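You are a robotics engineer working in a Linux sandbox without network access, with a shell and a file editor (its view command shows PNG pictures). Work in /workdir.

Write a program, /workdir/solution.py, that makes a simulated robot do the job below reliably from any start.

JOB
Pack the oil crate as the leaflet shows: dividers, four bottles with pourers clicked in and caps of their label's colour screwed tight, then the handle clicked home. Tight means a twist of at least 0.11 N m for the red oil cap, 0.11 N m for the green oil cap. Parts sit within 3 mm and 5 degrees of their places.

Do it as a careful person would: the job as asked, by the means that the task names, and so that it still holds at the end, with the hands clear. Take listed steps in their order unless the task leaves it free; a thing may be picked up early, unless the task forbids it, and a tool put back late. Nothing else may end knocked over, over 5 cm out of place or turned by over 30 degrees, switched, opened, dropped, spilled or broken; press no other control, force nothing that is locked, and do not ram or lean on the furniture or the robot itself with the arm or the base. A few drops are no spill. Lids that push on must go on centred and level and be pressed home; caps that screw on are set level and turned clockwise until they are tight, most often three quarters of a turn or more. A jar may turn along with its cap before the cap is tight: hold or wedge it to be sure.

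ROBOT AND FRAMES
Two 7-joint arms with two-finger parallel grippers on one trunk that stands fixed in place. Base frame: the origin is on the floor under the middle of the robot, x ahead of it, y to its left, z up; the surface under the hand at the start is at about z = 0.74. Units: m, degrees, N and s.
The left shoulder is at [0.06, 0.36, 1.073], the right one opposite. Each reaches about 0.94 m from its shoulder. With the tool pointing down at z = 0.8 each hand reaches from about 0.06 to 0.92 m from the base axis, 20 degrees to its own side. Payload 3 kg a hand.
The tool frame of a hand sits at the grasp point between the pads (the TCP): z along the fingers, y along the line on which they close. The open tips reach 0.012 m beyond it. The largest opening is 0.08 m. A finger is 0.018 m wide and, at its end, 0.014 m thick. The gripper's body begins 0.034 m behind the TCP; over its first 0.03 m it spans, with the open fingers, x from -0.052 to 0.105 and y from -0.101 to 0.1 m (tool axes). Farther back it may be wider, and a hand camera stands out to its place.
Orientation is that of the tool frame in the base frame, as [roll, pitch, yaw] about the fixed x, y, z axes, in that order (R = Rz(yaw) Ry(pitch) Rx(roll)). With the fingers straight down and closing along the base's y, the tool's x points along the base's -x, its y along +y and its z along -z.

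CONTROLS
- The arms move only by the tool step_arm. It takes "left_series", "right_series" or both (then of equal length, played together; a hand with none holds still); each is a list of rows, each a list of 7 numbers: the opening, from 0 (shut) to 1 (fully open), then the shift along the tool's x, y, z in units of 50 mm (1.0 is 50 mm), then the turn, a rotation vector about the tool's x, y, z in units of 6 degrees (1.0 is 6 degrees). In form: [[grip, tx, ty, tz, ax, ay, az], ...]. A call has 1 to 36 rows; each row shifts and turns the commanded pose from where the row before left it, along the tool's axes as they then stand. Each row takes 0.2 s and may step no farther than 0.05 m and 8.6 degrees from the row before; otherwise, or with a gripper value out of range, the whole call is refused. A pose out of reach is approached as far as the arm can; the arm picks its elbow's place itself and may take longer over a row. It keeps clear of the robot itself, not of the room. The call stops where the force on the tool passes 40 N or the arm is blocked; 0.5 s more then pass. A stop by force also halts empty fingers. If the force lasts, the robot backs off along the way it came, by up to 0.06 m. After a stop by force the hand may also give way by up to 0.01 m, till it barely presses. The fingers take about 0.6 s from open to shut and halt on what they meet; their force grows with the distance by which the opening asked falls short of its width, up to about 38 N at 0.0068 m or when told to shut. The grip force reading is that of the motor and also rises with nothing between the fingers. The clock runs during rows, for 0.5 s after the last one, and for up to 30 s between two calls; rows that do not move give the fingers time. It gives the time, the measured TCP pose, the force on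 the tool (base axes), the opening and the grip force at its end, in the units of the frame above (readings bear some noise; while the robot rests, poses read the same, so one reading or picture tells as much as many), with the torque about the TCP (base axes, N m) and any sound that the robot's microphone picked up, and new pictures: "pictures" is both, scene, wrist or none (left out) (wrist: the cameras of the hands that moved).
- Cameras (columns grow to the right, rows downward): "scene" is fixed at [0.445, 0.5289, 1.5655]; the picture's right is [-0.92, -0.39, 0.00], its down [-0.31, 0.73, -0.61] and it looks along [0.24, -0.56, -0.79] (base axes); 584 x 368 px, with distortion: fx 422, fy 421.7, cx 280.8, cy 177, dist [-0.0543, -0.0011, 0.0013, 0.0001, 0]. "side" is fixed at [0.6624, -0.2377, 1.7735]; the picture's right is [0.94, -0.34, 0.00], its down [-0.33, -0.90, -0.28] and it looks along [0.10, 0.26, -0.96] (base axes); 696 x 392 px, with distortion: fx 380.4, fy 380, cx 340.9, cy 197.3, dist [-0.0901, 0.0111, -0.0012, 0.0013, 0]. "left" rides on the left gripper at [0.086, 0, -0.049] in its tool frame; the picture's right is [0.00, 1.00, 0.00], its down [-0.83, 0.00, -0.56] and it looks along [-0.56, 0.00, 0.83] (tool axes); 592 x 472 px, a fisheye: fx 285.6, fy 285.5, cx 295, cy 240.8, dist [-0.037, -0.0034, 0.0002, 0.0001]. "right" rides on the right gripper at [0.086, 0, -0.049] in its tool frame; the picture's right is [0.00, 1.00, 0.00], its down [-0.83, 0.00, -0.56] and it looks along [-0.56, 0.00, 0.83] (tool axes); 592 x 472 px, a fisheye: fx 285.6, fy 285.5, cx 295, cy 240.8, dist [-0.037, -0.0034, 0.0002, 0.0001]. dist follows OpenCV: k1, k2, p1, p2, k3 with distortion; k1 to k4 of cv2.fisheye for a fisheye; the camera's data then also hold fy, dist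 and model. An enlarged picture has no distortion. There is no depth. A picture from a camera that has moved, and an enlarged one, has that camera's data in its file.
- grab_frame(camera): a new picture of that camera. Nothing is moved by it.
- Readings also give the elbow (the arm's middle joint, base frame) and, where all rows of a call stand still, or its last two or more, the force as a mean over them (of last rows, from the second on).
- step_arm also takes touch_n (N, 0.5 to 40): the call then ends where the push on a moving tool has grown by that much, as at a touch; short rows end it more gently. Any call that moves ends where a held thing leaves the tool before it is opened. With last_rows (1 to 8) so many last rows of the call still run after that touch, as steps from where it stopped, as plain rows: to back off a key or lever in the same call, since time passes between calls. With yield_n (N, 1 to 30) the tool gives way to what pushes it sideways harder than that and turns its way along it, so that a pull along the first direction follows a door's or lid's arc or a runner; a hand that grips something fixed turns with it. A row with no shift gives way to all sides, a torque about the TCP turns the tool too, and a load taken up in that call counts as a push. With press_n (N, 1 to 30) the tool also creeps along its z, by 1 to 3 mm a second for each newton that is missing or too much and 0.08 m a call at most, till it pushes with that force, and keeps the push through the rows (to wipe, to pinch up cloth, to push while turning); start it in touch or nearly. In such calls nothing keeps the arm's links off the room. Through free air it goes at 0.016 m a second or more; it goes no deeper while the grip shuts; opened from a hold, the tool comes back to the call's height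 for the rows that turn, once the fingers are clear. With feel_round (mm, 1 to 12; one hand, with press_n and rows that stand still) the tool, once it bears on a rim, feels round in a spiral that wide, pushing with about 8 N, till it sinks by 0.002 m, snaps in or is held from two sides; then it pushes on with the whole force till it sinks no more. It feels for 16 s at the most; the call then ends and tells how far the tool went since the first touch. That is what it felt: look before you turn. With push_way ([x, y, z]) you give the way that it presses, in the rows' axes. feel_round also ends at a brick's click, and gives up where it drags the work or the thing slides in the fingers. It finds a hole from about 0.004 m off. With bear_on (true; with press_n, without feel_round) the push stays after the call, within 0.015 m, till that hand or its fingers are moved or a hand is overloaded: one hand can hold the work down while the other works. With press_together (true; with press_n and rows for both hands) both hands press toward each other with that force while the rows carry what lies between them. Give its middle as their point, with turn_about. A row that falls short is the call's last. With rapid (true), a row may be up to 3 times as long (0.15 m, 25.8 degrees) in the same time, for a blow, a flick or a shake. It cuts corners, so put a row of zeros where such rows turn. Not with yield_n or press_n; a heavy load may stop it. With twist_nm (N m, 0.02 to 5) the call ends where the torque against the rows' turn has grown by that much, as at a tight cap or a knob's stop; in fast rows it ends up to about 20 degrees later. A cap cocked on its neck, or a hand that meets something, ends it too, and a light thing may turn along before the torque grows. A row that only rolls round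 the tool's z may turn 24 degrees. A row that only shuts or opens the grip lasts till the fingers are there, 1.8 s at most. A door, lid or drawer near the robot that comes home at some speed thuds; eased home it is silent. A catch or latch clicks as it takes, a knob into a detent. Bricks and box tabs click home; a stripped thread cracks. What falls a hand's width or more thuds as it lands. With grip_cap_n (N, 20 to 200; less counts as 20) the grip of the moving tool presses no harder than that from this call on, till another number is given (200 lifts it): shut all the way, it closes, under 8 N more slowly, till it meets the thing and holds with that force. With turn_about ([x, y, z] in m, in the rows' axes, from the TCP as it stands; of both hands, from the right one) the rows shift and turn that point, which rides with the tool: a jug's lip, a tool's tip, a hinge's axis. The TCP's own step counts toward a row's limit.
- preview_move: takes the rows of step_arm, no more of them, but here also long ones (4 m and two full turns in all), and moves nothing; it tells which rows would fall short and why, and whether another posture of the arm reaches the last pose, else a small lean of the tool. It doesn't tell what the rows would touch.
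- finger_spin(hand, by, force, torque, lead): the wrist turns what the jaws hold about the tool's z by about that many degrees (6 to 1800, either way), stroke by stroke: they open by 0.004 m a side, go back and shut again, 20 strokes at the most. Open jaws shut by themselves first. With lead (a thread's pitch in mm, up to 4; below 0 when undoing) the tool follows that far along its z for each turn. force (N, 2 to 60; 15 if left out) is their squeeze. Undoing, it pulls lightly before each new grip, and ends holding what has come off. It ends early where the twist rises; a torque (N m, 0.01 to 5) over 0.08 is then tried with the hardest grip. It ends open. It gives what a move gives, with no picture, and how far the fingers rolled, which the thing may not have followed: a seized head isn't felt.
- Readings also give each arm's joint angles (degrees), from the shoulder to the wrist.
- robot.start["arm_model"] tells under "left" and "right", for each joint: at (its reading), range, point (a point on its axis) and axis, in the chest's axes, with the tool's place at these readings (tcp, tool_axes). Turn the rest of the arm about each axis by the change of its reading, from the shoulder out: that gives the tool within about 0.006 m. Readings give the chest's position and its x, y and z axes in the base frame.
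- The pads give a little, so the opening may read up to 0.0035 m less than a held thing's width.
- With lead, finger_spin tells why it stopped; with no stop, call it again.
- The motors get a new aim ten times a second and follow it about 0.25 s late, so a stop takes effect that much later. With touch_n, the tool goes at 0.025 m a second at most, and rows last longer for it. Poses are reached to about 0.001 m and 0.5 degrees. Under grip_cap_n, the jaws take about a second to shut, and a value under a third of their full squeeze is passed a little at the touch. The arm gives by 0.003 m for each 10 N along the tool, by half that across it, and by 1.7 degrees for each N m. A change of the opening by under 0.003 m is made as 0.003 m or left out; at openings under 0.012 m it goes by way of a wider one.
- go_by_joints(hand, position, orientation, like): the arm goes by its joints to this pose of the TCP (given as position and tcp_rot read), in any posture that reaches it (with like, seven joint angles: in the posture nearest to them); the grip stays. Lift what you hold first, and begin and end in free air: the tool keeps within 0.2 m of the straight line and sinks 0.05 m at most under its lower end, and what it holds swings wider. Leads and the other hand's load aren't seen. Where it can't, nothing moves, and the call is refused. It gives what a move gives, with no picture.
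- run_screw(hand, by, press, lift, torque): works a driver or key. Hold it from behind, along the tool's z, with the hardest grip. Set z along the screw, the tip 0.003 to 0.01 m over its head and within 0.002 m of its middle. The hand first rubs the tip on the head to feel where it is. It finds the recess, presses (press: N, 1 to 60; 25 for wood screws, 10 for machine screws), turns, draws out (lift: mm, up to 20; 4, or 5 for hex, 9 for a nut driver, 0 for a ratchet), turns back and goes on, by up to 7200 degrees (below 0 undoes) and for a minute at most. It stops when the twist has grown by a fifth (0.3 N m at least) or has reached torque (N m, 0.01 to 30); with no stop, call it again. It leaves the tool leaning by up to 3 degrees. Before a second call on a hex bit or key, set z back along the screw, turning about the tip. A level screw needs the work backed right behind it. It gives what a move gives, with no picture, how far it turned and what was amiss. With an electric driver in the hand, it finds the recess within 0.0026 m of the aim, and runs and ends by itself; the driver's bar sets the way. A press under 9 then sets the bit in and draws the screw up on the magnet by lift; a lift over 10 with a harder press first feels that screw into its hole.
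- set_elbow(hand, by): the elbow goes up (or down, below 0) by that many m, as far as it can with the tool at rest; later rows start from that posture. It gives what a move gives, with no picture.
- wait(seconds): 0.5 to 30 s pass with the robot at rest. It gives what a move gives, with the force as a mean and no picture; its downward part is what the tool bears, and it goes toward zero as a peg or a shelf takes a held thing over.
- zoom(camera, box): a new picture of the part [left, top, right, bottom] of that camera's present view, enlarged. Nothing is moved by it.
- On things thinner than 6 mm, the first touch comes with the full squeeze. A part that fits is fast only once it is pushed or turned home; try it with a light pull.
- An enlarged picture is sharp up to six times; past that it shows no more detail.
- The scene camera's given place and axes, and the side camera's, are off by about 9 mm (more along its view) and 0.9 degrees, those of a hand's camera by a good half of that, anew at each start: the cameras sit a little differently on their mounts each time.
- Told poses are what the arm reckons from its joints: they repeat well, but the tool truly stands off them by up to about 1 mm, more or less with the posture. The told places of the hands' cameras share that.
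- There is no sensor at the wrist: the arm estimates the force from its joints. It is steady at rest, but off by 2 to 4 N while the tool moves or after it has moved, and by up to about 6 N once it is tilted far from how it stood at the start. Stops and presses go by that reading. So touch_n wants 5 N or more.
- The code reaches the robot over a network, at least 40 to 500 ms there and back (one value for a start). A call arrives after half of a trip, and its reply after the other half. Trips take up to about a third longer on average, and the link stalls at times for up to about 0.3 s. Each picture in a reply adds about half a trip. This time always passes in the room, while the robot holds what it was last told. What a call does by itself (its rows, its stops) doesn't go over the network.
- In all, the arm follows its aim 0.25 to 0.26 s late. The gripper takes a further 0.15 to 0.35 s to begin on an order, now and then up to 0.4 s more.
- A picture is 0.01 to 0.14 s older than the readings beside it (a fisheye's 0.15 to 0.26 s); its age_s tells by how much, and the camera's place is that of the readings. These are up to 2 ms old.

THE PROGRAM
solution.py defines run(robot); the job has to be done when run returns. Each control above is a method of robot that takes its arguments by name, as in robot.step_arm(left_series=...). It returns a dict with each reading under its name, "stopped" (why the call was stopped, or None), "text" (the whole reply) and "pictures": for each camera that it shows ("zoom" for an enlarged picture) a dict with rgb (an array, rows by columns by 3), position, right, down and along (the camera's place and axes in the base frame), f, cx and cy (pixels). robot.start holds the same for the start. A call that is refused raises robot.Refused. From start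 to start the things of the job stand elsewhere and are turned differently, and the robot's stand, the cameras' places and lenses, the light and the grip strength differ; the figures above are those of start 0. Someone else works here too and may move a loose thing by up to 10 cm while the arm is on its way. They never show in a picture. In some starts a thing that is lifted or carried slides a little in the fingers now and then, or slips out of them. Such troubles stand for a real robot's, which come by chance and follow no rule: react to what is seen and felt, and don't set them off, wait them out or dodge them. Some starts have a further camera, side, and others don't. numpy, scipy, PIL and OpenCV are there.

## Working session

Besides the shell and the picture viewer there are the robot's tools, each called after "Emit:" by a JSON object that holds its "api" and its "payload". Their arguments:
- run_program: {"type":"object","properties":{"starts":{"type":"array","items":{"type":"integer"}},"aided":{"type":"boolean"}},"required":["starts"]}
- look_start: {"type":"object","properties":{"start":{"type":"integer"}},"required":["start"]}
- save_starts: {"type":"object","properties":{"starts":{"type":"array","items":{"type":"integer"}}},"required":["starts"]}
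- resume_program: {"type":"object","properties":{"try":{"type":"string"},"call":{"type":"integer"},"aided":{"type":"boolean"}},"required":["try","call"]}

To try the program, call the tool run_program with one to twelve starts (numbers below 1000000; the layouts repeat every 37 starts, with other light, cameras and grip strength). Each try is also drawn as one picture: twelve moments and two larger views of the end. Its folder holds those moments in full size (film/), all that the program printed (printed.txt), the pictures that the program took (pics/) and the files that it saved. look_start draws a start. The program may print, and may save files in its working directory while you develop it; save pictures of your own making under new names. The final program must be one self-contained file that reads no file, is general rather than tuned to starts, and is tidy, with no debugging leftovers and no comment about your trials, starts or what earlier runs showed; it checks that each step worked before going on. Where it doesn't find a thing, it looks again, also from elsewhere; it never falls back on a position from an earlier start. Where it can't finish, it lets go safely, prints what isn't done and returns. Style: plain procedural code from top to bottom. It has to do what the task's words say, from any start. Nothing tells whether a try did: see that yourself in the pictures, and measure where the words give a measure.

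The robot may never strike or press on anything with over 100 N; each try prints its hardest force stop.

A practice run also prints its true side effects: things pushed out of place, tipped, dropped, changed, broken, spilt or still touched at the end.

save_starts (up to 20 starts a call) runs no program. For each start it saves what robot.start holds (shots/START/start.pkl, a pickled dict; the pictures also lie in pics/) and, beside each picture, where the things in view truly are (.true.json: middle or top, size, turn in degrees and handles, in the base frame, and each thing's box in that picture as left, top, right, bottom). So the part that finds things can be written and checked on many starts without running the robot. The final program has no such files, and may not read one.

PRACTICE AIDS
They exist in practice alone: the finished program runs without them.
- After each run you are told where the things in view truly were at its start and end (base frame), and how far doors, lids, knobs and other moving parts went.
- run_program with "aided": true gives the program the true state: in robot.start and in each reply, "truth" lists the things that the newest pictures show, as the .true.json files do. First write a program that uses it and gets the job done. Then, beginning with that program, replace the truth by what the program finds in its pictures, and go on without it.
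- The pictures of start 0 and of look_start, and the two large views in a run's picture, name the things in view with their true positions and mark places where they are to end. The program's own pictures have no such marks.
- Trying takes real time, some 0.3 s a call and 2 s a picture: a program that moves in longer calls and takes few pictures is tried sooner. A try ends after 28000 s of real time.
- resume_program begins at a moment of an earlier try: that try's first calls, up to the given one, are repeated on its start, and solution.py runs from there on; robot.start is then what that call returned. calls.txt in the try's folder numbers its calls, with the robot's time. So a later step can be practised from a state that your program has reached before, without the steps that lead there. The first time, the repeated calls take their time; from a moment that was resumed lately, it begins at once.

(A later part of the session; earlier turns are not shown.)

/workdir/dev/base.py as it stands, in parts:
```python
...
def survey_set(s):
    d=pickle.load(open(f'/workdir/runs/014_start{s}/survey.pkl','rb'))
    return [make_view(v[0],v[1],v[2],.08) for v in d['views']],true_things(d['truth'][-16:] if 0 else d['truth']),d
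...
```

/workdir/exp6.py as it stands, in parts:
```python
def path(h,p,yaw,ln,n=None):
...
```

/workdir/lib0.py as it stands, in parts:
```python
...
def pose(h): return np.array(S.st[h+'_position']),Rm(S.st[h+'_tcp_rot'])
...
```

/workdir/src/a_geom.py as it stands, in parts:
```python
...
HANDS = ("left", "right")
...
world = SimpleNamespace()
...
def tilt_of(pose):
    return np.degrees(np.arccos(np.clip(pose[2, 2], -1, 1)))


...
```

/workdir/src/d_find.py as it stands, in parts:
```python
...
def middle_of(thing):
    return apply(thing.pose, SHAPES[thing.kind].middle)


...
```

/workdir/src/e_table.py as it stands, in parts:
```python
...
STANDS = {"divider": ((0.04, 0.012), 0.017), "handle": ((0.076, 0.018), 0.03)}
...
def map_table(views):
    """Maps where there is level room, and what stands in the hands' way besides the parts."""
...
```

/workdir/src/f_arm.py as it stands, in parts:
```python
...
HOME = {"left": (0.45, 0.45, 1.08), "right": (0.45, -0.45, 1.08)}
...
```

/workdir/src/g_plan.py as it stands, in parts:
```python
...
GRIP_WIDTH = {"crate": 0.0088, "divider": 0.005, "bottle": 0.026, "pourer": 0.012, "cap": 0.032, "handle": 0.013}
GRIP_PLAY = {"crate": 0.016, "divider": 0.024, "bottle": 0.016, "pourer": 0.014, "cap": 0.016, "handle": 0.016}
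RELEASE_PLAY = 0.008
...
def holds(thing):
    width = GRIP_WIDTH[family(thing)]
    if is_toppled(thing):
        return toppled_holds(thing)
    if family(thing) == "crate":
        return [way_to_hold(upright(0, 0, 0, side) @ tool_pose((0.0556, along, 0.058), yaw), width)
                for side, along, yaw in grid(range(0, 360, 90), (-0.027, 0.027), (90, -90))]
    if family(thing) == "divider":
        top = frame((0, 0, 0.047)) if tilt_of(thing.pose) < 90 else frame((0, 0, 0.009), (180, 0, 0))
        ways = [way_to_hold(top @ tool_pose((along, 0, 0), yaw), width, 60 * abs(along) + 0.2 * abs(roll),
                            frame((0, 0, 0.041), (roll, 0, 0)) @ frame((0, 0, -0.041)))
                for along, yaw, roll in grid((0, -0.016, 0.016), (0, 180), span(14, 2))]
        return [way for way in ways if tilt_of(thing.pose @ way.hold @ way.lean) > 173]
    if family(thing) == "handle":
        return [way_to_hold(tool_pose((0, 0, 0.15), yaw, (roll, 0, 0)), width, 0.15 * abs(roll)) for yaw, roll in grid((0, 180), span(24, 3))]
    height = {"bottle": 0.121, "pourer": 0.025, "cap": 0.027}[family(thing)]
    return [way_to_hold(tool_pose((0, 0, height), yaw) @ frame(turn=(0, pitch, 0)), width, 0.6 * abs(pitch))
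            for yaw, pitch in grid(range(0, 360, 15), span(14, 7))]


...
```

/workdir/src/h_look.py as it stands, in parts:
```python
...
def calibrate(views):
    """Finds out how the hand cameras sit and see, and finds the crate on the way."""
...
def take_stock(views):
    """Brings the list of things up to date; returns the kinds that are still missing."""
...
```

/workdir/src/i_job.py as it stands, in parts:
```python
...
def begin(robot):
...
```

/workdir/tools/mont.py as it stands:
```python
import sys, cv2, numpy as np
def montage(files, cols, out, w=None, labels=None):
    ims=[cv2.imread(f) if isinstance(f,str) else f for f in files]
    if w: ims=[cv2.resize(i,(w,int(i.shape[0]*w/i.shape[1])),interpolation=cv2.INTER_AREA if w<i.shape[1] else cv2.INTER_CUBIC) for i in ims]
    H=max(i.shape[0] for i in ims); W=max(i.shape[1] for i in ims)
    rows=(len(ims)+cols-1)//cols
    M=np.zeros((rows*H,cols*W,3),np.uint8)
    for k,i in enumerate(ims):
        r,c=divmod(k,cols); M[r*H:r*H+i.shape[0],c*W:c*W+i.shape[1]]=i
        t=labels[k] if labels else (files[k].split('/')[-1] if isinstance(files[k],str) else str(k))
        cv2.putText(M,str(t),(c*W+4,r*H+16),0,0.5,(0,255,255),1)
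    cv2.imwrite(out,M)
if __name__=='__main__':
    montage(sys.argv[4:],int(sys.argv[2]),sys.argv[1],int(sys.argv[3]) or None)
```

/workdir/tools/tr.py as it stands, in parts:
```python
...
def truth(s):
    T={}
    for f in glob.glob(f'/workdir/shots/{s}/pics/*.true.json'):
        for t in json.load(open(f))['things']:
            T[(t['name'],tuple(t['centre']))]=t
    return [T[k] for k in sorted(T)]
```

```bash
cd /workdir && cat src/i_job.py; cat dev/t5.py; cat dev/fv.py
```

```text
# ---------------------------------------------------------------- taking and putting

def take(plan):
    hand, thing = plan.hand, plan.thing
    make_way_for(hand)
    world.opening[hand] = min(plan.width + GRIP_PLAY[family(thing)], FULL_OPENING)
    back = 0.04 * (UP - plan.pick[:3, 2]) / 2
    views = [look(hand, *route(hand, shifted(plan.pick, back)))]
    if is_round(thing):
        views = [enlarge(views[0], cloud_of(thing))]
    if not locate(thing, views, 0.008, 6, 0.0003):
        raise Trouble(f"the {thing.kind} isn't where it was")
    pick = thing.pose @ plan.hold @ plan.lean
    move(hand, shifted(pick, 0.7 * back))
    if feel(hand, -0.7 * back, 8):
        raise Trouble(f"the hand met something on its way to the {thing.kind}")
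    set_opening(hand, 0)
    if not -0.003 < width_of(hand) - plan.width < 0.0025:
        raise Trouble(f"the fingers didn't close well on the {thing.kind}")
    thing.holder, thing.grip, thing.origin, world.held_width[hand] = hand, inverse(plan.hold), thing.pose, plan.width


def let_go(hand, pose):
    """Opens the fingers around the held thing, which now rests at this pose, and draws back."""
    thing = held_by(hand)
    thing.holder, thing.pose = None, pose
    set_opening(hand, world.held_width[hand] + RELEASE_PLAY)
    move(hand, shifted(world.aim[hand], 0.045 * (UP - world.aim[hand][:3, 2]) / 2), stride=0.02)


def set_down(plan):
    """Carries the held thing to a free place and stands it there, or as nearly as the hand can."""
    hand, thing = plan.hand, plan.thing
    lift(hand, 0.025)
    view = look(hand, *route(hand, shifted(plan.put, 0.012 * UP)))
    if thing is not world.crate and measure_grip(thing, [view, enlarge(view, cloud_of(thing))]) and not is_toppled_at(thing.origin):
        move(hand, shifted(plan.target @ inverse(thing.grip), 0.008 * UP))
    if is_toppled_at(thing.origin):
        lowest = min(cloud_of(thing)[:, 2].min(), apply(tool_of(hand), HAND_CORNERS)[:, 2].min() - 0.001)
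        feel(hand, (level_at(plan.target[:3, 3]) + 0.0005 - lowest) * UP, 6)
        let_go(hand, thing.pose)
        inspect(thing)
        return
    feel(hand, -0.02 * UP, 6)
    let_go(hand, plan.target)
    if not locate(thing, [look(hand)], 0.008, 8, 0.0003):
        raise Trouble(f"the {thing.kind} doesn't stand where it was put")


def is_toppled_at(pose):
    return tilt_of(pose) > 20


def park(thing, needed, depth=0):
    """Stands a loose thing somewhere clear of the points that are needed for other work; tells whether anything was moved."""
    model = SHAPES[thing.kind]
    radius = np.linalg.norm(model.cloud[:, :2], axis=1).max() + 0.02 * is_toppled(thing)
    spots = thing.pose[:3, 3] + grid(span(0.5, 0.01), span(0.5, 0.01), [0])
    spots = spots[room_at(spots) > radius + 0.005]

    def distance_to(points):
        return cKDTree(points[:, :2]).query(spots[:, :2])[0] - radius

    others = distance_to(np.vstack([cloud_of(other) for other in world.things if other is not thing]))
    wanted = distance_to(np.vstack([cloud_of(other) for other in world.things if family(other) in ("crate", "divider", "handle")]))
    cost = 3 * np.linalg.norm(spots - thing.pose[:3, 3], axis=1) + ramp(others, 0.04, 0.01) + ramp(wanted, 0.11, 0.04)
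    if is_toppled(thing):
        cost += 3 * ramp(others, 0.1, 0.01) + ramp(room_at(spots), 0.06, 0.03)
    cost[(others < 0.01) | (distance_to(needed[needed[:, 2] < TRAY + model.high[2] + 0.01]) < 0.018)] = np.inf
    options = all_pick_options(thing)[:4]
    if options and all(option.blockers for option in options) and depth < 2:
        hand = apply(options[0].pick, hand_points(options[0].width + GRIP_PLAY[family(thing)], 0.008))
        return any(park(other, np.vstack([needed, hand]), depth + 1) for other in options[0].blockers)
    for spot in [spots[k] for k in np.argsort(cost)[:400:8] if cost[k] < np.inf]:
        plan = plan_move([option for option in options if not option.blockers], turned_alike(upright(*spot[:2], level_at(spot)), 20))
        if plan and not plan.blockers and can_reach(plan.hand, *route(plan.hand, plan.pick), shifted(plan.put, 0.1 * UP), plan.put):
            take(plan)
            set_down(plan)
            return True
    return False


def clear_way(plan, needed=np.zeros((0, 3))):
    """Parks one of the things that stand in the way of a plan."""
    hand = hand_points(plan.width + GRIP_PLAY[family(plan.thing)], 0.008)
    needed = np.vstack([needed, apply(plan.pick, hand), apply(plan.put, hand)])
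    if not any(park(thing, needed) for thing in sorted(plan.blockers, key=lambda thing: -SHAPES[thing.kind].high[2])):
        raise Trouble(f"no room can be made for the {plan.thing.kind}")


# ---------------------------------------------------------------- getting ready

def stand_up_toppled():
    """Does one step toward standing up what lies; tells whether one was needed."""
    toppled = [thing for thing in world.things if is_toppled(thing)]
    if toppled and not any(park(thing, np.array([[0.0, 0.0, 0.0]])) for thing in toppled):
        raise Trouble(f"no way is found to stand up the {toppled[0].kind}")
    return bool(toppled)


def draw_tray_closer():
    """If the far divider is out of reach, draws its tray a little closer by the near one; tells whether a step was done."""
    dividers = sorted((thing for thing in world.things if thing.kind == "divider" and not thing.seat), key=lambda thing: thing.pose[0, 3])
    if len(dividers) < 2 or world.tray_drawn:
        return False
    near, far = dividers
    toward = heading(180 + wrap(yaw_of(near.pose) + 90, 180))
    picks = [far.pose @ way.hold @ way.lean for way in holds(far) if way.cost < 1.9]
    way = next((way for way in np.arange(0, 0.04, 0.002) for pick in picks if spare_reach("left", shifted(pick, way * toward)) > 0.006), 0.04)
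    if way < 0.003:
        return False
    way = min(way + 0.008, 0.04)
    plan = plan_move(all_pick_options(near), [shifted(near.pose, way * toward)], [far])
    if not plan:
        return False
    tray = min(world.trays, key=lambda tray: apart(tray, near.pose))
    swept = apply(shifted(tray, way * toward), grid(*[span(half, 0.005) for half in TRAY_HALF + 0.01], [0]))
    swept = swept[off_tray(swept) > 0]
    plan.blockers |= {thing for thing in world.things if can_park(thing) and off_tray(middle_of(thing)) > 0
                      and cKDTree(swept[:, :2]).query(cloud_of(thing)[:, :2])[0].min() < 0.004}
    if plan.blockers:
        clear_way(plan, swept)
        return True
    take(plan)
    world.tray_drawn = True
    world.stands = [(shifted(pose, way * toward) if apart(pose, near.pose) < 0.1 else pose, *size) for pose, *size in world.stands]
    move(plan.hand, plan.put, stride=0.002)
    let_go(plan.hand, plan.target)
    for thing in world.things:
        if thing is not near and (abs(apply(inverse(tray), middle_of(thing))[:2]) < TRAY_HALF).all():
            thing.pose = shifted(thing.pose, way * toward)
    look_over_table()
    return True


def farther_shoulder(places):
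    return np.max([np.linalg.norm(places[..., :2] - SHOULDER[hand][:2], axis=-1) for hand in HANDS], axis=0)


def bring_crate_closer():
    """Does one step toward standing the crate where both hands reach all of it; tells whether one was needed."""
    crate = world.crate
    now = farther_shoulder(crate.pose[:3, 3])
    if now < 0.75 or any(seat.part for seat in world.seats):
        return False
    footprint = grid(span(0.06, 0.01), span(0.06, 0.01), [0])
    footprint = np.vstack([footprint, grid([-0.071, 0.071], span(0.015, 0.015), [0])])
    places = crate.pose[:3, 3] + grid(span(0.25, 0.01), span(0.25, 0.01), [0])
    places = places[(room_at(places) > 0.06) & (off_tray(places) > 0) & (farther_shoulder(places) < now - 0.015)]
    loose = [thing for thing in world.things if thing is not crate]
    choices = []
    for place in places:
        for turn in span(45, 15):
            target = upright(*place[:2], TABLE, yaw_of(crate.pose) + turn)
            room = room_at(apply(target, footprint)).min()
            if room > 0.005:
                local = apply(inverse(target), [middle_of(thing) for thing in loose])
                gaps = (abs(local[:, :2]) - (0.07, 0.06)).max(1) - [SHAPES[thing.kind].high[1] * 1.2 for thing in loose]
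                cost = 120 * max(0, farther_shoulder(place) - 0.73) + abs(turn) / 60 + ramp(room, 0.02, 0.005)
                cost += 2 * apart(target, crate.pose) + (2 * (gaps < 0.01) + ramp(gaps, 0.035, 0.01)).sum()
                choices.append((cost, target, {thing for thing, gap in zip(loose, gaps) if gap < 0.01}))
    options = all_pick_options(crate)
    for cost, target, in_the_way in sorted(choices, key=lambda choice: choice[0])[:20]:
        plan = plan_move(options, [target], in_the_way)
        if plan and all(map(can_park, in_the_way)) and cost < 120 * (now - 0.73):
            plan.blockers |= in_the_way
            if plan.blockers:
                clear_way(plan, apply(target, footprint))
            else:
                take(plan)
                set_down(plan)
            return True
    return False


# ---------------------------------------------------------------- packing

# For each family: how far above its seat it begins to go in, from how much higher the seat is looked at,
# how far above the seat it may come to rest before it is made fast, and the step for feeling around.
ENTRY = {"divider": 0.058, "bottle": 0.058, "pourer": 0.009, "cap": 0.0145, "handle": 0.024}
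LOOK_FROM = {"divider": 0.012, "bottle": 0.015, "pourer": 0.022, "cap": 0.036, "handle": 0.015}
RESTS_WITHIN = {"divider": 0.003, "bottle": 0.004, "pourer": 0.0055, "cap": 0.0115, "handle": 0.007}
FEELING_STEP = {"divider": 0.0005, "bottle": 0.001, "pourer": 0.0007, "cap": 0.0007, "handle": 0.0007}


def make_seats():
    """Where each part belongs, in the order of the leaflet: in the crate's axes, or in those of the part below."""
    def seat(kind, pose, stage, below=None):
        return SimpleNamespace(kind=kind, pose=pose, stage=stage, below=below, part=None)

    seats = [seat("divider", upright(0, 0, 0.008), 0), seat("divider", upright(0, 0, 0.064, 90) @ frame(turn=(180, 0, 0)), 1)]
    for x in (-0.02725, 0.02725):
        for y, colour in ((-0.02725, "green"), (0.02725, "red")):
            bottle = seat(colour + " bottle", upright(x, y, 0.008), 2)
            pourer = seat("pourer", upright(0, 0, 0.119), 3, bottle)
            seats += [bottle, pourer, seat(colour + " cap", upright(0, 0, -0.003), 4, pourer)]
    return sorted(seats + [seat("handle", upright(0, 0, 0.036), 5)], key=lambda seat: seat.stage)


def seat_pose(seat):
    return parent_of(seat).pose @ seat.pose


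def plan_packing(seats):
    """The cheapest way to fill one of the seats."""
    plans = []
    for thing in world.things:
        fitting = [seat for seat in seats if seat.kind == thing.kind and not thing.seat]
        for hand in HANDS if fitting else ():
            options = pick_options(hand, thing)
            for seat in fitting:
                beneath = [parent_of(seat), parent_of(seat.below)] if seat.below else []
                plan = plan_move(options, turned_alike(seat_pose(seat), 15 if is_round(thing) else 180), beneath)
                if plan:
                    plan.seat, plan.turn = seat, inverse(seat_pose(seat)) @ plan.target
                    plans.append(plan)
    return min(plans, key=lambda plan: plan.cost + 0.5 * (plan.hand not in world.busy), default=None)


def aim_of(plan):
    """The tool pose that brings the held part to its seat, as both were last measured."""
    return seat_pose(plan.seat) @ plan.turn @ inverse(plan.thing.grip)


def measure_both(plan, view):
    """Measures the held part and its seat in the same pictures, so that the camera's errors cancel."""
    thing, parent = plan.thing, parent_of(plan.seat)
    views = [view, enlarge(view, np.vstack([cloud_of(thing), apply(seat_pose(plan.seat), SHAPES[thing.kind].cloud)]))]
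    if not measure_grip(thing, views):
        raise Trouble(f"the {thing.kind} can't be made out in the fingers")
    if not locate(world.crate, [view], 0.006, 4, 0.001):
        raise Trouble("the crate isn't where it was")
    if parent is not world.crate and not locate(parent, views, 0.003, 3, 0.0005):
        raise Trouble(f"the {parent.kind} isn't where it was")


def height_over(hand, goal):
    return tool_of(hand)[2, 3] - goal[2, 3]


def nudge_down(hand, goal, height):
    """Pushes lightly toward a height over the goal, and wiggles if that is resisted; tells whether the tool got there."""
    move_to = shifted(goal, height * UP)
    play({hand: rows_through(hand, [move_to], 0.003)})
    if is_held_up(hand):
        wiggle(hand)
    return not is_held_up(hand)


def ease_in(hand, goal, entry, rests_within):
    """Lowers the held part into a narrow place; tells whether it went all the way."""
    move(hand, shifted(goal, (entry + 0.005) * UP), stride=0.02)
    if not all(nudge_down(hand, goal, max(entry - depth, rests_within)) for depth in (0.003, 0.006)):
        return False
    for _ in range(3):
        feel(hand, -(height_over(hand, goal) + 0.008) * UP, 6)
        if height_over(hand, goal) < rests_within:
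            return True
        if not nudge_down(hand, goal, height_over(hand, goal) - 0.003):
            break
    return False


def lower_into_seat(plan):
    hand, kind = plan.hand, family(plan.thing)
    over = (ENTRY[kind] + LOOK_FROM[kind]) * UP
    lift(hand, 0.025)
    measure_both(plan, look(hand, *route(hand, shifted(aim_of(plan), over))))
    for attempt in range(10):
        miss = inverse(tool_of(hand)) @ shifted(aim_of(plan), over)
        if attempt or np.linalg.norm(miss[:3, 3]) > 0.003 or np.linalg.norm(turn_of(miss)) > 2:
            measure_both(plan, look(hand, shifted(aim_of(plan), over)))
        aside = FEELING_STEP[kind] * np.sqrt(max(0, attempt - 1)) * heading(137.5 * attempt)
        goal = aim_of(plan) @ frame(aside)
        move(hand, shifted(goal, over))
        if ease_in(hand, goal, ENTRY[kind], RESTS_WITHIN[kind]):
            return
        move(hand, shifted(goal, over), stride=0.02)
    raise Trouble(f"the {plan.thing.kind} won't go in")


def click_home(plan):
    """Presses the part till it clicks."""
    for _ in range(3):
        reply = play({plan.hand: still(plan.hand, 10)}, press_n=30)
        if "snap" in reply["text"] or "click" in reply["text"]:
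            return
    raise Trouble(f"the {plan.thing.kind} won't click home")


def screw_tight(plan):
    hand, cap = plan.hand, plan.thing
    play({hand: [[0, 0, 0, 0, 0, 0, 1.2]] * 4}, press_n=5)
    cap.holder = None
    reply = call("finger_spin", hand=hand, by=1500, force=20, torque=0.25, lead=3)
    world.opening[hand] = width_of(hand)
    if not reply["stopped"] or height_over(hand, aim_of(plan)) > 0.003:
        raise Trouble(f"the {cap.kind} isn't tight")


def pack(plan):
    hand, thing, seat = plan.hand, plan.thing, plan.seat
    take(plan)
    lower_into_seat(plan)
    if family(thing) in ("pourer", "handle"):
        click_home(plan)
    if family(thing) == "cap":
        screw_tight(plan)
        thing.pose = seat_pose(seat)
        lift(hand, 0.045)
    else:
        let_go(hand, seat_pose(seat) @ plan.turn)
    thing.seat, seat.part = seat, thing
    if thing.kind != "divider":
        view = look(hand)
        locate(thing, [view, enlarge(view, cloud_of(thing))], 0.003, 4, 0.001)


def work_on(seats):
    """Does the next thing that brings one of these seats closer to being filled."""
    if stand_up_toppled() or draw_tray_closer() or bring_crate_closer():
        return
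    plan = plan_packing(seats)
    if not plan:
        raise Trouble(f"no way is found to pack a {seats[0].kind}")
    if plan.blockers:
        clear_way(plan)
    else:
        pack(plan)


def put_back(thing):
    """Returns a held thing to where it was taken."""
    hand, goal = thing.holder, thing.origin @ inverse(thing.grip)
    entry = STANDS[thing.kind][1] - 0.005 if thing.kind in STANDS else 0.002
    move(hand, *route(hand, shifted(goal, (entry + 0.015) * UP)))
    ease_in(hand, goal, entry, 0.002)
    let_go(hand, thing.origin)


def free_hands():
    for hand in HANDS:
        if held_by(hand):
            put_back(held_by(hand))
        elif world.opening[hand] == 0:
            set_opening(hand, width_of(hand) + RELEASE_PLAY)


def begin(robot):
    world.robot, world.reading = robot, dict(robot.start)
    world.aim = {hand: tool_of(hand) for hand in HANDS}
    world.mount = {hand: NOMINAL_MOUNT for hand in HANDS}
    world.wood = {hand: np.zeros(3, np.float32) for hand in HANDS}
    world.opening = {hand: FULL_OPENING for hand in HANDS}
    world.held_width, world.busy = {}, set()
    world.things, world.trays, world.stands, world.crate = [], [], [], None
    world.tray_drawn = False
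    world.seats = make_seats()


def run(robot):
    begin(robot)
    must_look, troubles = True, 0
    while troubles < 5:
        empty = [seat for seat in world.seats if not seat.part]
        if not empty:
            break
        try:
            if must_look:
                free_hands()
                look_over_table()
            must_look = False
            work_on([seat for seat in empty if seat.stage == empty[0].stage])
        except Trouble as trouble:
            print(f"Trouble: {trouble}.")
            must_look, troubles = True, troubles + 1
    free_hands()
    for hand in HANDS:
        move(hand, *route(hand, tool_pose(HOME[hand], 0)))
    empty = [seat.kind for seat in world.seats if not seat.part]
    print("Not done: " + ", ".join(empty) + "." if empty else "The crate is packed.")
from base import *
# offline planning over all layouts, from the truth
sys.path.insert(0,'/workdir/tools');from tr import truth
def fake_world(s):
    begin(SimpleNamespace(start={h+k:v for h in HANDS for k,v in (('_position',HOME[h]),('_tcp_rot',[180,0,180]),('_gripper_width',.08))}))
    T=truth(s);world.things=[]
    for t in true_things(T):
        th=Thing(t.kind,t.pose)
        if 10<t.tilt<170: th.pose=upright(*t.centre[:2],.74,180)@resting(t.kind,(0,112,0))
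        world.things.append(th)
    world.crate=[t for t in world.things if t.kind=='crate'][0]
    D=sorted([t for t in world.things if t.kind=='divider'],key=lambda t:t.pose[0,3]);H=[t for t in world.things if t.kind=='handle'][0]
    world.trays=[D[0].pose@upright(0,-.07,-.005,90),H.pose@upright(0,-.105,-.005,90)]
    X=round((D[0].pose[0,3]-.695+.012)/.05-.25)*.05+.695
    world.stands=[(t.pose.copy(),*STANDS[t.kind]) for t in world.things if t.kind in STANDS]
    g=globals();import base
    def fake_layer(views,cells,tint,h):
        w=((cells[...,0]>X-.275)&(off_tray(cells)>0)).astype(np.float32)
        w[(cells[...,0]>X+.11)&(abs(cells[...,1]-D[0].pose[1,3]+.23)<.21)]=0
        return w,w
    base.layer=fake_layer;map_table([])
import base
def f_take(plan): 
    y,l=angles_of(plan.hand,plan.pick);ACT.append(plan.hand[0]+':'+(plan.thing.kind[0]+family(plan.thing)[:3])+('/%d'%np.linalg.norm(l) if np.linalg.norm(l)>1 else ''));world.busy={plan.hand}
def f_down(plan):
    t=tilt_of(plan.target);ACT[-1]+='>%d'%t*int(is_toppled(plan.thing));relocate(plan.thing,upright(*plan.target[:2,3],level_at(plan.target[:3,3]),yaw_of(plan.target))@resting(plan.thing.kind,(0,70*(t>33),0)) if is_toppled(plan.thing) else plan.target);ACT[-1]='PARK-'+ACT[-1]+('(%.3f)'%farther_shoulder(plan.target[:3,3]) if plan.thing is world.crate else '')
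def f_pack(plan): f_take(plan);plan.thing.pose=plan.target;plan.thing.seat=plan.seat;plan.seat.part=plan.thing
def f_look():
    ACT.append('PULL/%.0f'%(1e3*apart(TR[0],world.stands[0][0])));world.trays[0]=shifted(world.trays[0],world.stands[0][0][:3,3]-TR[0][:3,3]);map_table([])
def f_let(h,p): [t for t in world.things if t.kind=='divider'][0].pose=p
base.look_over_table=f_look;base.let_go=f_let;base.move=lambda *a,**k:0;base.can_reach=lambda *a:True
base.take=f_take;base.set_down=f_down;base.pack=f_pack
if __name__=='__main__':
  for s in map(int,sys.argv[1:]):
    fake_world(s);TR=[world.stands[0][0]];ACT=[];t0=time.time();r0=farther_shoulder(world.crate.pose[:3,3])
    try:
        for i in range(50):
            e=[x for x in world.seats if not x.part]
            if not e: break
            work_on([x for x in e if x.stage==e[0].stage])
    except Trouble as t:
        ACT.append('TROUBLE '+str(t))
        for th in world.things:
            if not th.seat and th.kind in [x.kind for x in e if x.stage==e[0].stage]: ACT.append('/%s %s rel %s opts %s'%(th.kind,th.pose[:3,3],apply(inverse(world.crate.pose),th.pose[:3,3]),[len(pick_options(h,th)) for h in HANDS]))
    print(s,'%.0fs %.3f'%(time.time()-t0,r0),' '.join(a for a in ACT if '/' in a or 'PARK' in a or 'TROU' in a))
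"""replay of logged fits: load(try) -> records; setup(rec) -> thing, views"""
from base import *
import json,base
def load(t):
    R=[]
    with open(f'/workdir/runs/{t}/fits.pkl','rb') as f:
        while True:
            try: R.append(pickle.load(f));R[-1]['try']=t
            except EOFError: return R
def unplain(o,memo):
    if id(o) in memo: return memo[id(o)]
    if isinstance(o,SimpleNamespace):
        n=memo[id(o)]=Thing(None,None) if o.is_thing else SimpleNamespace();n.__dict__.update({k:unplain(v,memo) for k,v in vars(o).items() if k!='is_thing'});return n
    if isinstance(o,list): return [unplain(x,memo) for x in o]
    if isinstance(o,dict): return {k:unplain(v,memo) for k,v in o.items()}
    return o
INDEX={}
def picture(t,n,c):
    if (t,c) not in INDEX:
        INDEX[t,c]={int(cv2.imread(f)[::7,::7].astype(int).sum()):f[:-4] for f in glob.glob(f'/workdir/runs/{t}/pics/*_{c}.png')}
    b=INDEX[t,c].get(n) or f'/workdir/runs/{t}/pics/{n:03d}_{c}';p=json.load(open(b+'.json'));p['rgb']=cv2.imread(b+'.png')[...,::-1].copy();return p
def setup(r):
    vars(world).update(unplain(r['world'],{}));vs=[]
    for (n,c),h,place,w in r['views']:
        p=picture(r['try'],n,c);v=make_view(h,p,place,w);v.rgb=p['rgb'];vs.append(v)
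    return world.things[r['i']],vs
def kind(r): return r['world']['things'][r['i']].kind
def held(r): return bool(r['world']['things'][r['i']].holder)
def apply_result(t,res):
    if t.holder: t.grip=res[0]
    else: t.pose=res[0]
def show(recs,out='a',cols=4,size=460,refit=False):
    ims=[];lab=[]
    for r in recs:
        t,vs=setup(r);res=fit_pose(t,vs,*r['args']) if refit else r['result'];apply_result(t,res)
        ims.append(overlay(vs[-1],t,None,size));lab.append('%s %d %s q%.2f'%(r['try'][-7:],r['n'],t.kind,res[1]))
    montage(ims,cols,f'/workdir/view/{out}.png',None,lab)
if __name__=='__main__':
    recs=[]
    for a in sys.argv[1:]:
        t,ns=a.split(':');recs+=[r for r in load(t) if r['n'] in map(int,ns.split(','))]
    show(recs)
```

```bash
cd /workdir && sed -i 's/"divider": 0.024, "bottle": 0.016, "pourer": 0.014/"divider": 0.018, "bottle": 0.016, "pourer": 0.014/; s/60 \* abs(along) + 0.2 \* abs(roll)/60 * abs(along) + 0.3 * abs(roll)/' src/g_plan.py && sed -i 's/if way.cost < 1.9\]/if way.cost < 2.3]/' src/i_job.py && cat dev/base.py | head -40; python build.py dev && cd dev && timeout 500 python t5.py 31 6 4 20 18 0 1 2 3
```

```text
import sys,pickle,time,glob
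sys.path.insert(0,'/workdir/tools')
from mont import montage
for f in sorted(glob.glob('/workdir/src/[a-z]_*.py')): exec(compile(open(f).read(),f,'exec'))
np.set_printoptions(linewidth=200,suppress=True,precision=3)
SS=[0,1,2,3,4,6,7,8,9,10,11,12]
_mv=make_view
def make_view(h,p,*a):
    v=_mv(h,p,*a);v.rgb=p['rgb'];return v
def kind_of(t):
    n=t['name']
    if 'divider' in n: return 'divider'
    return {'oil gift crate':'crate','sesame oil bottle':'red bottle','perilla oil bottle':'green bottle','oil pourer':'pourer','red oil cap':'red cap','green oil cap':'green cap','crate handle':'handle'}[n]
def true_things(T):
    out={}
    for t in T:
        k=kind_of(t);out[k,tuple(t['centre'])]=SimpleNamespace(kind=k,pose=upright(*t['centre'][:2],t['foot_top_z'][0],t['yaw']),tilt=t['tilt'],packed=False,centre=np.array(t['centre']),state='loose',holder=None)
        if k=='divider' and t['tilt']>170: o=out[k,tuple(t['centre'])];o.pose=o.pose@resting(k,(180,0,0))
    return list(out.values())
def survey_set(s):
    d=pickle.load(open(f'/workdir/runs/014_start{s}/survey.pkl','rb'))
    return [make_view(v[0],v[1],v[2],.08) for v in d['views']],true_things(d['truth'][-16:] if 0 else d['truth']),d
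def bgr(v,g=.8): return (255*(v.rgb[...,::-1]/255.)**g).astype(np.uint8).copy()
def dots(im,uv,col=(255,0,255),r=14):
    for u in uv:
        if abs(u).max()<2000: cv2.circle(im,(int(u[0]*16),int(u[1]*16)),r,col,-1,cv2.LINE_AA,4)
    return im
def quick_setup(s,views):
    MS=pickle.load(open('/workdir/dev/ms.pkl','rb'));world.mount={};world.wood={}
    G=grid(np.arange(.58,.9,.01),np.arange(-.5,.45,.01),[.74])
    for h in HANDS:
        m=MS[s,h];M=frame(turn=np.degrees(m[3:]))@NOMINAL_MOUNT;M[:3,3]=NOMINAL_MOUNT[:3,3]+m[:3];world.mount[h]=M
        c=np.vstack([sample(v.image,project(v,G))[in_picture(v,project(v,G))&~behind_hand(v,G)] for v in views if v.hand==h]);k=(c[:,0]>4.65)&(c[:,2]>.12)&(c[:,2]<.5)&(c[:,1]>0)&(c[:,1]<.3);world.wood[h]=np.median(c[k],0)

def calib(views,T=None):
    world.mount={h:NOMINAL_MOUNT.copy() for h in HANDS};world.wood={h:np.zeros(3,np.float32) for h in HANDS};world.things=[];q=[]
    for h in HANDS:
        vs=[v for v in views if v.hand==h];q.append(calibrate_on_fingers(h,vs));measure_wood(h,vs)
    return q
def overlay(v,t,size=None,out=300):
1808 lines
31 8s 0.896 PARK-l:rbot l:ddiv/5 PULL/0 PARK-r:ccra(0.731) l:ddiv/5 r:hhan/5
6 9s 0.858 PARK-l:ppou/23>55 PARK-r:ppou/32>12 PARK-l:rbot PULL/0 PARK-r:ppou PARK-r:ccra(0.733) l:ddiv/1 r:ppou/13
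4 7s 0.701 PARK-l:rbot
20 8s 0.677 PARK-l:gbot
18 9s 0.803 PARK-l:ppou/20>72 PARK-l:ppou/23>15 PARK-r:ccra(0.727) r:rcap/6
0 7s 0.798 PARK-l:gbot PARK-l:ppou l:ddiv/1 PULL/0 PARK-l:ccra(0.728) l:ddiv/3 r:hhan/8
1 7s 0.817 PARK-l:gbot PARK-l:rbot PARK-l:gcap l:ddiv/1 PULL/0 PARK-l:ccra(0.729) l:ddiv/3 r:hhan/8
2 7s 0.762 PARK-l:ccra(0.729) PARK-l:rbot
3 7s 0.728 PARK-l:gbot
```

Emit:
{"api": "run_program", "payload": {"starts": [4,20,31,18], "aided": true}}

```text
start 4: the program ran to its end; ended at 27 s after 11 calls; force stops 0; side effects: none; picture: runs/024_start4/film.png
truly, at the start (base frame, m): oil gift crate middle [0.633, 0.044, 0.773], turned 124.0 degrees; slotted divider middle [0.695, 0.285, 0.773], turned -90.0 degrees; slotted divider middle [0.74, 0.285, 0.773], turned -90.0 degrees; sesame oil bottle middle [0.646, 0.31, 0.809], turned 94.0 degrees; sesame oil bottle middle [0.603, -0.271, 0.809], turned -91.0 degrees; perilla oil bottle middle [0.588, 0.21, 0.809], turned -28.0 degrees; perilla oil bottle middle [0.618, -0.14, 0.809], turned 92.0 degrees; oil pourer middle [0.539, 0.432, 0.751], turned -157.0 degrees; red oil cap middle [0.516, 0.223, 0.76], turned -102.0 degrees; oil pourer middle [0.533, -0.247, 0.756], turned -91.0 degrees; red oil cap middle [0.511, -0.177, 0.76], turned -134.0 degrees; oil pourer middle [0.452, 0.236, 0.751], turned 53.0 degrees; green oil cap middle [0.505, 0.33, 0.76], turned 169.0 degrees; oil pourer middle [0.564, -0.181, 0.756], turned 153.0 degrees; green oil cap middle [0.472, -0.363, 0.755], turned -43.0 degrees; crate handle middle [0.714, -0.224, 0.825], turned -91.0 degrees
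truly, at the end (base frame, m): oil gift crate middle [0.633, 0.044, 0.773], turned 124.0 degrees; slotted divider middle [0.695, 0.285, 0.773], turned -90.0 degrees; slotted divider middle [0.74, 0.285, 0.773], turned -90.0 degrees; sesame oil bottle middle [0.646, 0.31, 0.809], turned 94.0 degrees; sesame oil bottle middle [0.603, -0.271, 0.809], turned -91.0 degrees; perilla oil bottle middle [0.588, 0.21, 0.809], turned -28.0 degrees; perilla oil bottle middle [0.618, -0.14, 0.809], turned 92.0 degrees; oil pourer middle [0.539, 0.432, 0.751], turned -157.0 degrees; red oil cap middle [0.516, 0.223, 0.76], turned -102.0 degrees; oil pourer middle [0.533, -0.247, 0.756], turned -91.0 degrees; red oil cap middle [0.511, -0.177, 0.76], turned -134.0 degrees; oil pourer middle [0.452, 0.236, 0.751], turned 53.0 degrees; green oil cap middle [0.505, 0.33, 0.76], turned 169.0 degrees; oil pourer middle [0.564, -0.181, 0.756], turned 153.0 degrees; green oil cap middle [0.472, -0.363, 0.755], turned -43.0 degrees; crate handle middle [0.714, -0.224, 0.825], turned -91.0 degrees
s, "crate"):
       ~~~~~~~~~~~~^^^^^^^^^^^^^^^^
  File "solution.py", line 719, in find_missing
    thing, quality = judge(kind, poses, views)
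                     ~~~~~^^^^^^^^^^^^^^^^^^^^
  File "solution.py", line 695, in judge
    for pose in [alike for pose in poses for alike in look_alikes(kind, pose)]:
                                                      ~~~~~~~~~~~^^^^^^^^^^^^
  File "solution.py", line 682, in look_alikes
    turns = [(0, 0, 0)] + [(0, 0, 180)] * lying
                          ~~~~~~~~~~~~~~^~~~~~~
TypeError: can't multiply sequence by non-int of type 'numpy.bool'

VERDICT 16 15

start 20: the program ran to its end; ended at 23 s after 11 calls; force stops 0; side effects: none; picture: runs/024_start20/film.png
truly, at the start (base frame, m): oil gift crate middle [0.611, 0.033, 0.773], turned -73.0 degrees; slotted divider middle [0.745, 0.285, 0.773], turned -90.0 degrees; slotted divider middle [0.79, 0.285, 0.773], turned -90.0 degrees; sesame oil bottle middle [0.668, 0.378, 0.809], turned -88.0 degrees; sesame oil bottle middle [0.592, -0.256, 0.809], turned 147.0 degrees; perilla oil bottle middle [0.676, 0.26, 0.809], turned 145.0 degrees; perilla oil bottle middle [0.662, -0.129, 0.809], turned -98.0 degrees; oil pourer middle [0.6, 0.313, 0.756], turned -90.0 degrees; red oil cap middle [0.582, 0.179, 0.76], turned -50.0 degrees; oil pourer middle [0.677, -0.224, 0.756], turned -104.0 degrees; red oil cap middle [0.57, -0.14, 0.76], turned -90.0 degrees; oil pourer middle [0.544, 0.25, 0.756], turned -147.0 degrees; green oil cap middle [0.503, 0.326, 0.755], turned 65.0 degrees; oil pourer middle [0.578, -0.198, 0.756], turned 103.0 degrees; green oil cap middle [0.665, -0.332, 0.76], turned -120.0 degrees; crate handle middle [0.78, -0.225, 0.825], turned -90.0 degrees
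truly, at the end (base frame, m): oil gift crate middle [0.611, 0.033, 0.773], turned -73.0 degrees; slotted divider middle [0.745, 0.285, 0.773], turned -90.0 degrees; slotted divider middle [0.79, 0.285, 0.773], turned -90.0 degrees; sesame oil bottle middle [0.668, 0.378, 0.809], turned -88.0 degrees; sesame oil bottle middle [0.592, -0.256, 0.809], turned 147.0 degrees; perilla oil bottle middle [0.676, 0.26, 0.809], turned 145.0 degrees; perilla oil bottle middle [0.662, -0.129, 0.809], turned -98.0 degrees; oil pourer middle [0.6, 0.313, 0.756], turned -90.0 degrees; red oil cap middle [0.582, 0.179, 0.76], turned -50.0 degrees; oil pourer middle [0.677, -0.224, 0.756], turned -104.0 degrees; red oil cap middle [0.57, -0.14, 0.76], turned -90.0 degrees; oil pourer middle [0.544, 0.25, 0.756], turned -147.0 degrees; green oil cap middle [0.503, 0.326, 0.755], turned 65.0 degrees; oil pourer middle [0.578, -0.198, 0.756], turned 103.0 degrees; green oil cap middle [0.665, -0.332, 0.76], turned -120.0 degrees; crate handle middle [0.78, -0.225, 0.825], turned -90.0 degrees
s, "crate"):
       ~~~~~~~~~~~~^^^^^^^^^^^^^^^^
  File "solution.py", line 719, in find_missing
    thing, quality = judge(kind, poses, views)
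                     ~~~~~^^^^^^^^^^^^^^^^^^^^
  File "solution.py", line 695, in judge
    for pose in [alike for pose in poses for alike in look_alikes(kind, pose)]:
                                                      ~~~~~~~~~~~^^^^^^^^^^^^
  File "solution.py", line 682, in look_alikes
    turns = [(0, 0, 0)] + [(0, 0, 180)] * lying
                          ~~~~~~~~~~~~~~^~~~~~~
TypeError: can't multiply sequence by non-int of type 'numpy.bool'

VERDICT 16 15

start 31: the program ran to its end; ended at 25 s after 11 calls; force stops 0; side effects: none; picture: runs/024_start31/film.png
truly, at the start (base frame, m): oil gift crate middle [0.804, -0.139, 0.773], turned -129.0 degrees; slotted divider middle [0.845, 0.135, 0.773], turned -90.0 degrees; slotted divider middle [0.89, 0.135, 0.773], turned -90.0 degrees; sesame oil bottle middle [0.81, 0.23, 0.809], turned -95.0 degrees; sesame oil bottle middle [0.77, -0.433, 0.809], turned 97.0 degrees; perilla oil bottle middle [0.79, 0.042, 0.809], turned -132.0 degrees; perilla oil bottle middle [0.759, -0.356, 0.809], turned -95.0 degrees; oil pourer middle [0.717, 0.2, 0.756], turned 49.0 degrees; red oil cap middle [0.641, 0.139, 0.76], turned -6.0 degrees; oil pourer middle [0.683, -0.428, 0.756], turned -95.0 degrees; red oil cap middle [0.668, -0.229, 0.755], turned 148.0 degrees; oil pourer middle [0.678, 0.055, 0.756], turned -37.0 degrees; green oil cap middle [0.648, 0.244, 0.76], turned 71.0 degrees; oil pourer middle [0.665, -0.361, 0.756], turned 141.0 degrees; green oil cap middle [0.703, -0.504, 0.76], turned 122.0 degrees; crate handle middle [0.865, -0.415, 0.825], turned -95.0 degrees
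truly, at the end (base frame, m): oil gift crate middle [0.804, -0.139, 0.773], turned -129.0 degrees; slotted divider middle [0.845, 0.135, 0.773], turned -90.0 degrees; slotted divider middle [0.89, 0.135, 0.773], turned -90.0 degrees; sesame oil bottle middle [0.81, 0.23, 0.809], turned -95.0 degrees; sesame oil bottle middle [0.77, -0.433, 0.809], turned 97.0 degrees; perilla oil bottle middle [0.79, 0.042, 0.809], turned -132.0 degrees; perilla oil bottle middle [0.759, -0.356, 0.809], turned -95.0 degrees; oil pourer middle [0.717, 0.2, 0.756], turned 49.0 degrees; red oil cap middle [0.641, 0.139, 0.76], turned -6.0 degrees; oil pourer middle [0.683, -0.428, 0.756], turned -95.0 degrees; red oil cap middle [0.668, -0.229, 0.755], turned 148.0 degrees; oil pourer middle [0.678, 0.055, 0.756], turned -37.0 degrees; green oil cap middle [0.648, 0.244, 0.76], turned 71.0 degrees; oil pourer middle [0.665, -0.361, 0.756], turned 141.0 degrees; green oil cap middle [0.703, -0.504, 0.76], turned 122.0 degrees; crate handle middle [0.865, -0.415, 0.825], turned -95.0 degrees
s, "crate"):
       ~~~~~~~~~~~~^^^^^^^^^^^^^^^^
  File "solution.py", line 719, in find_missing
    thing, quality = judge(kind, poses, views)
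                     ~~~~~^^^^^^^^^^^^^^^^^^^^
  File "solution.py", line 695, in judge
    for pose in [alike for pose in poses for alike in look_alikes(kind, pose)]:
                                                      ~~~~~~~~~~~^^^^^^^^^^^^
  File "solution.py", line 682, in look_alikes
    turns = [(0, 0, 0)] + [(0, 0, 180)] * lying
                          ~~~~~~~~~~~~~~^~~~~~~
TypeError: can't multiply sequence by non-int of type 'numpy.bool'

VERDICT 16 15

start 18: the program ran to its end; ended at 28 s after 11 calls; force stops 0; side effects: none; picture: runs/024_start18/film.png
truly, at the start (base frame, m): oil gift crate middle [0.759, -0.035, 0.773], turned 44.0 degrees; slotted divider middle [0.795, 0.235, 0.773], turned -90.0 degrees; slotted divider middle [0.84, 0.235, 0.773], turned -90.0 degrees; sesame oil bottle middle [0.681, 0.312, 0.809], turned -173.0 degrees; sesame oil bottle middle [0.721, -0.336, 0.809], turned -92.0 degrees; perilla oil bottle middle [0.735, 0.151, 0.809], turned -48.0 degrees; perilla oil bottle middle [0.706, -0.266, 0.809], turned -175.0 degrees; oil pourer middle [0.623, 0.4, 0.75], turned 12.0 degrees; red oil cap middle [0.62, 0.15, 0.76], turned -90.0 degrees; oil pourer middle [0.67, -0.336, 0.756], turned 6.0 degrees; red oil cap middle [0.626, -0.086, 0.755], turned 147.0 degrees; oil pourer middle [0.554, 0.185, 0.751], turned 127.0 degrees; green oil cap middle [0.604, 0.297, 0.76], turned -143.0 degrees; oil pourer middle [0.631, -0.211, 0.756], turned -168.0 degrees; green oil cap middle [0.685, -0.392, 0.76], turned 54.0 degrees; crate handle middle [0.832, -0.289, 0.825], turned -92.0 degrees
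truly, at the end (base frame, m): oil gift crate middle [0.759, -0.035, 0.773], turned 44.0 degrees; slotted divider middle [0.795, 0.235, 0.773], turned -90.0 degrees; slotted divider middle [0.84, 0.235, 0.773], turned -90.0 degrees; sesame oil bottle middle [0.681, 0.312, 0.809], turned -173.0 degrees; sesame oil bottle middle [0.721, -0.336, 0.809], turned -92.0 degrees; perilla oil bottle middle [0.735, 0.151, 0.809], turned -48.0 degrees; perilla oil bottle middle [0.706, -0.266, 0.809], turned -175.0 degrees; oil pourer middle [0.623, 0.4, 0.75], turned 12.0 degrees; red oil cap middle [0.62, 0.15, 0.76], turned -90.0 degrees; oil pourer middle [0.67, -0.336, 0.756], turned 6.0 degrees; red oil cap middle [0.626, -0.086, 0.755], turned 147.0 degrees; oil pourer middle [0.554, 0.185, 0.751], turned 127.0 degrees; green oil cap middle [0.604, 0.297, 0.76], turned -143.0 degrees; oil pourer middle [0.631, -0.211, 0.756], turned -168.0 degrees; green oil cap middle [0.685, -0.392, 0.76], turned 54.0 degrees; crate handle middle [0.832, -0.289, 0.825], turned -92.0 degrees
s, "crate"):
       ~~~~~~~~~~~~^^^^^^^^^^^^^^^^
  File "solution.py", line 719, in find_missing
    thing, quality = judge(kind, poses, views)
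                     ~~~~~^^^^^^^^^^^^^^^^^^^^
  File "solution.py", line 695, in judge
    for pose in [alike for pose in poses for alike in look_alikes(kind, pose)]:
                                                      ~~~~~~~~~~~^^^^^^^^^^^^
  File "solution.py", line 682, in look_alikes
    turns = [(0, 0, 0)] + [(0, 0, 180)] * lying
                          ~~~~~~~~~~~~~~^~~~~~~
TypeError: can't multiply sequence by non-int of type 'numpy.bool'

VERDICT 16 15
```

```bash
cd /workdir && python - <<'E'
import re
p='src/d_find.py';s=open(p).read()
s=s.replace("turns = [(0, 0, 0)] + [(0, 0, 180)] * lying","turns = [(0, 0, 0), (0, 0, 180)] if lying else [(0, 0, 0)]")
open(p,'w').write(s)
E
cat > dev/t2.py <<'E'
from base import *
import base
def fresh():
    begin(SimpleNamespace(start={h+k:v for h in HANDS for k,v in (('_position',HOME[h]),('_tcp_rot',[180,0,180]),('_gripper_width',.08))}))
for s in map(int,sys.argv[1:]):
    fresh();views,T,d=survey_set(s);t0=time.time()
    calibrate(views);m=take_stock(views);world.stands=[(t.pose.copy(),*STANDS[t.kind]) for t in world.things if t.kind in STANDS];map_table(views)
    out=[]
    for t in world.things:
        c=min([x for x in T if x.kind==t.kind],key=lambda x:np.linalg.norm(x.centre-middle_of(t)));e=(middle_of(t)-c.centre)*1e3
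        if abs(e).max()>2 or abs(tilt_of(t.pose)-c.tilt)>4: out.append('%s %s t%.0f/%.0f'%(t.kind,e.round(1),tilt_of(t.pose),c.tilt))
    print(s,'%.0fs'%(time.time()-t0),'missing',m,out,flush=True)
E
cd dev && (timeout 560 python t2.py 0 1 2 3 4 6 > /tmp/o1 2>&1 & timeout 560 python t2.py 7 8 9 10 11 12 > /tmp/o2 2>&1; wait; cat /tmp/o1 /tmp/o2)
```

```text
0 58s missing [] ['divider [ -95.  -175.5   -4.9] t2/0']
1 37s missing [] []
2 47s missing [] []
3 45s missing [] []
4 51s missing [] []
6 33s missing [] []
7 52s missing [] []
8 39s missing [] []
9 38s missing [] []
10 43s missing [] []
11 63s missing [] ['divider [ 0.8 -0.6  0.1] t178/0']
12 46s missing [] ['green bottle [ 1.6  2.9 -0. ] t0/0', 'red cap [0.  2.8 0. ] t0/0', 'pourer [-0.   2.1  0.5] t0/0']
```

```bash
cd /workdir && sed -n 40,80p dev/base.py; cat > /tmp/q.py <<'E'
import sys
sys.path.insert(0,'/workdir/tools');from tr import truth
for s in range(37):
    print(s,[(round(t['centre'][0],3),t['tilt']) for t in truth(s) if 'divider' in t['name']],end=' | ')
E
python /tmp/q.py; nproc; python -c "
import cv2,numpy;print(cv2.getNumThreads())"
```

```text
def overlay(v,t,size=None,out=300):
    pose=pose_in(t,v);e=outline(v,t,pose);rel=inverse(camera_of(v))@pose
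    if len(e.points)<3: return np.zeros((out,out,3),np.uint8)
    off,w,n=nearest_edge(e,rel,1.5);uv=pixels(v,apply(rel,e.points));good=w*ramp(abs(off),2,1)
    c=(uv.min(0)+uv.max(0))/2;h=size or np.ptp(uv,axis=0).max()/2+12;k=out/2/h
    im=cv2.warpAffine(bgr(v),np.array([[k,0,out/2-k*c[0]],[0,k,out/2-k*c[1]]]),(out,out),flags=cv2.INTER_CUBIC);u=(uv-c)*k+out/2
    dots(im,u[good>.5],(255,255,0));dots(im,u[good<=.5],(255,0,255));return im
def full_calib(views):
    q=calib(views);c=[judge('crate',p,views) for p in guesses('crate',views,AREA,1)][0][0];world.crate=c;world.things=[c]
    for h in HANDS: calibrate_on_crate(h,[v for v in views if v.hand==h])
    c.pose,_=fit_resting(c,nearest_views(c,views,4),0,2)
0 [(0.845, 0), (0.89, 180)] | 1 [(0.845, 0), (0.89, 180)] | 2 [(0.795, 0), (0.84, 180)] | 3 [(0.698, 0), (0.743, 180)] | 4 [(0.695, 0), (0.74, 180)] | 5 [(0.695, 0), (0.74, 180)] | 6 [(0.795, 0), (0.84, 180)] | 7 [(0.678, 0), (0.723, 180)] | 8 [(0.795, 0), (0.84, 180)] | 9 [(0.841, 0), (0.886, 180)] | 10 [(0.795, 0), (0.84, 180)] | 11 [(0.845, 0), (0.89, 180)] | 12 [(0.846, 0), (0.891, 180)] | 13 [(0.695, 0), (0.74, 180)] | 14 [(0.8, 0), (0.845, 180)] | 15 [(0.695, 0), (0.74, 180)] | 16 [(0.785, 0), (0.83, 180)] | 17 [(0.795, 0), (0.84, 180)] | 18 [(0.795, 0), (0.84, 180)] | 19 [(0.695, 0), (0.74, 180)] | 20 [(0.745, 0), (0.79, 180)] | 21 [(0.795, 0), (0.84, 180)] | 22 [(0.795, 0), (0.84, 180)] | 23 [(0.845, 0), (0.89, 180)] | 24 [(0.795, 0), (0.84, 180)] | 25 [(0.745, 0), (0.79, 180)] | 26 [(0.803, 0), (0.848, 180)] | 27 [(0.695, 0), (0.74, 180)] | 28 [(0.845, 0), (0.89, 180)] | 29 [(0.845, 0), (0.89, 180)] | 30 [(0.849, 0), (0.894, 180)] | 31 [(0.845, 0), (0.89, 180)] | 32 [(0.695, 0), (0.74, 180)] | 33 [(0.698, 0), (0.743, 180)] | 34 [(0.797, 0), (0.842, 180)] |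 35 [(0.845, 0), (0.89, 180)] | 36 [(0.795, 0), (0.84, 180)] | 2
2
```

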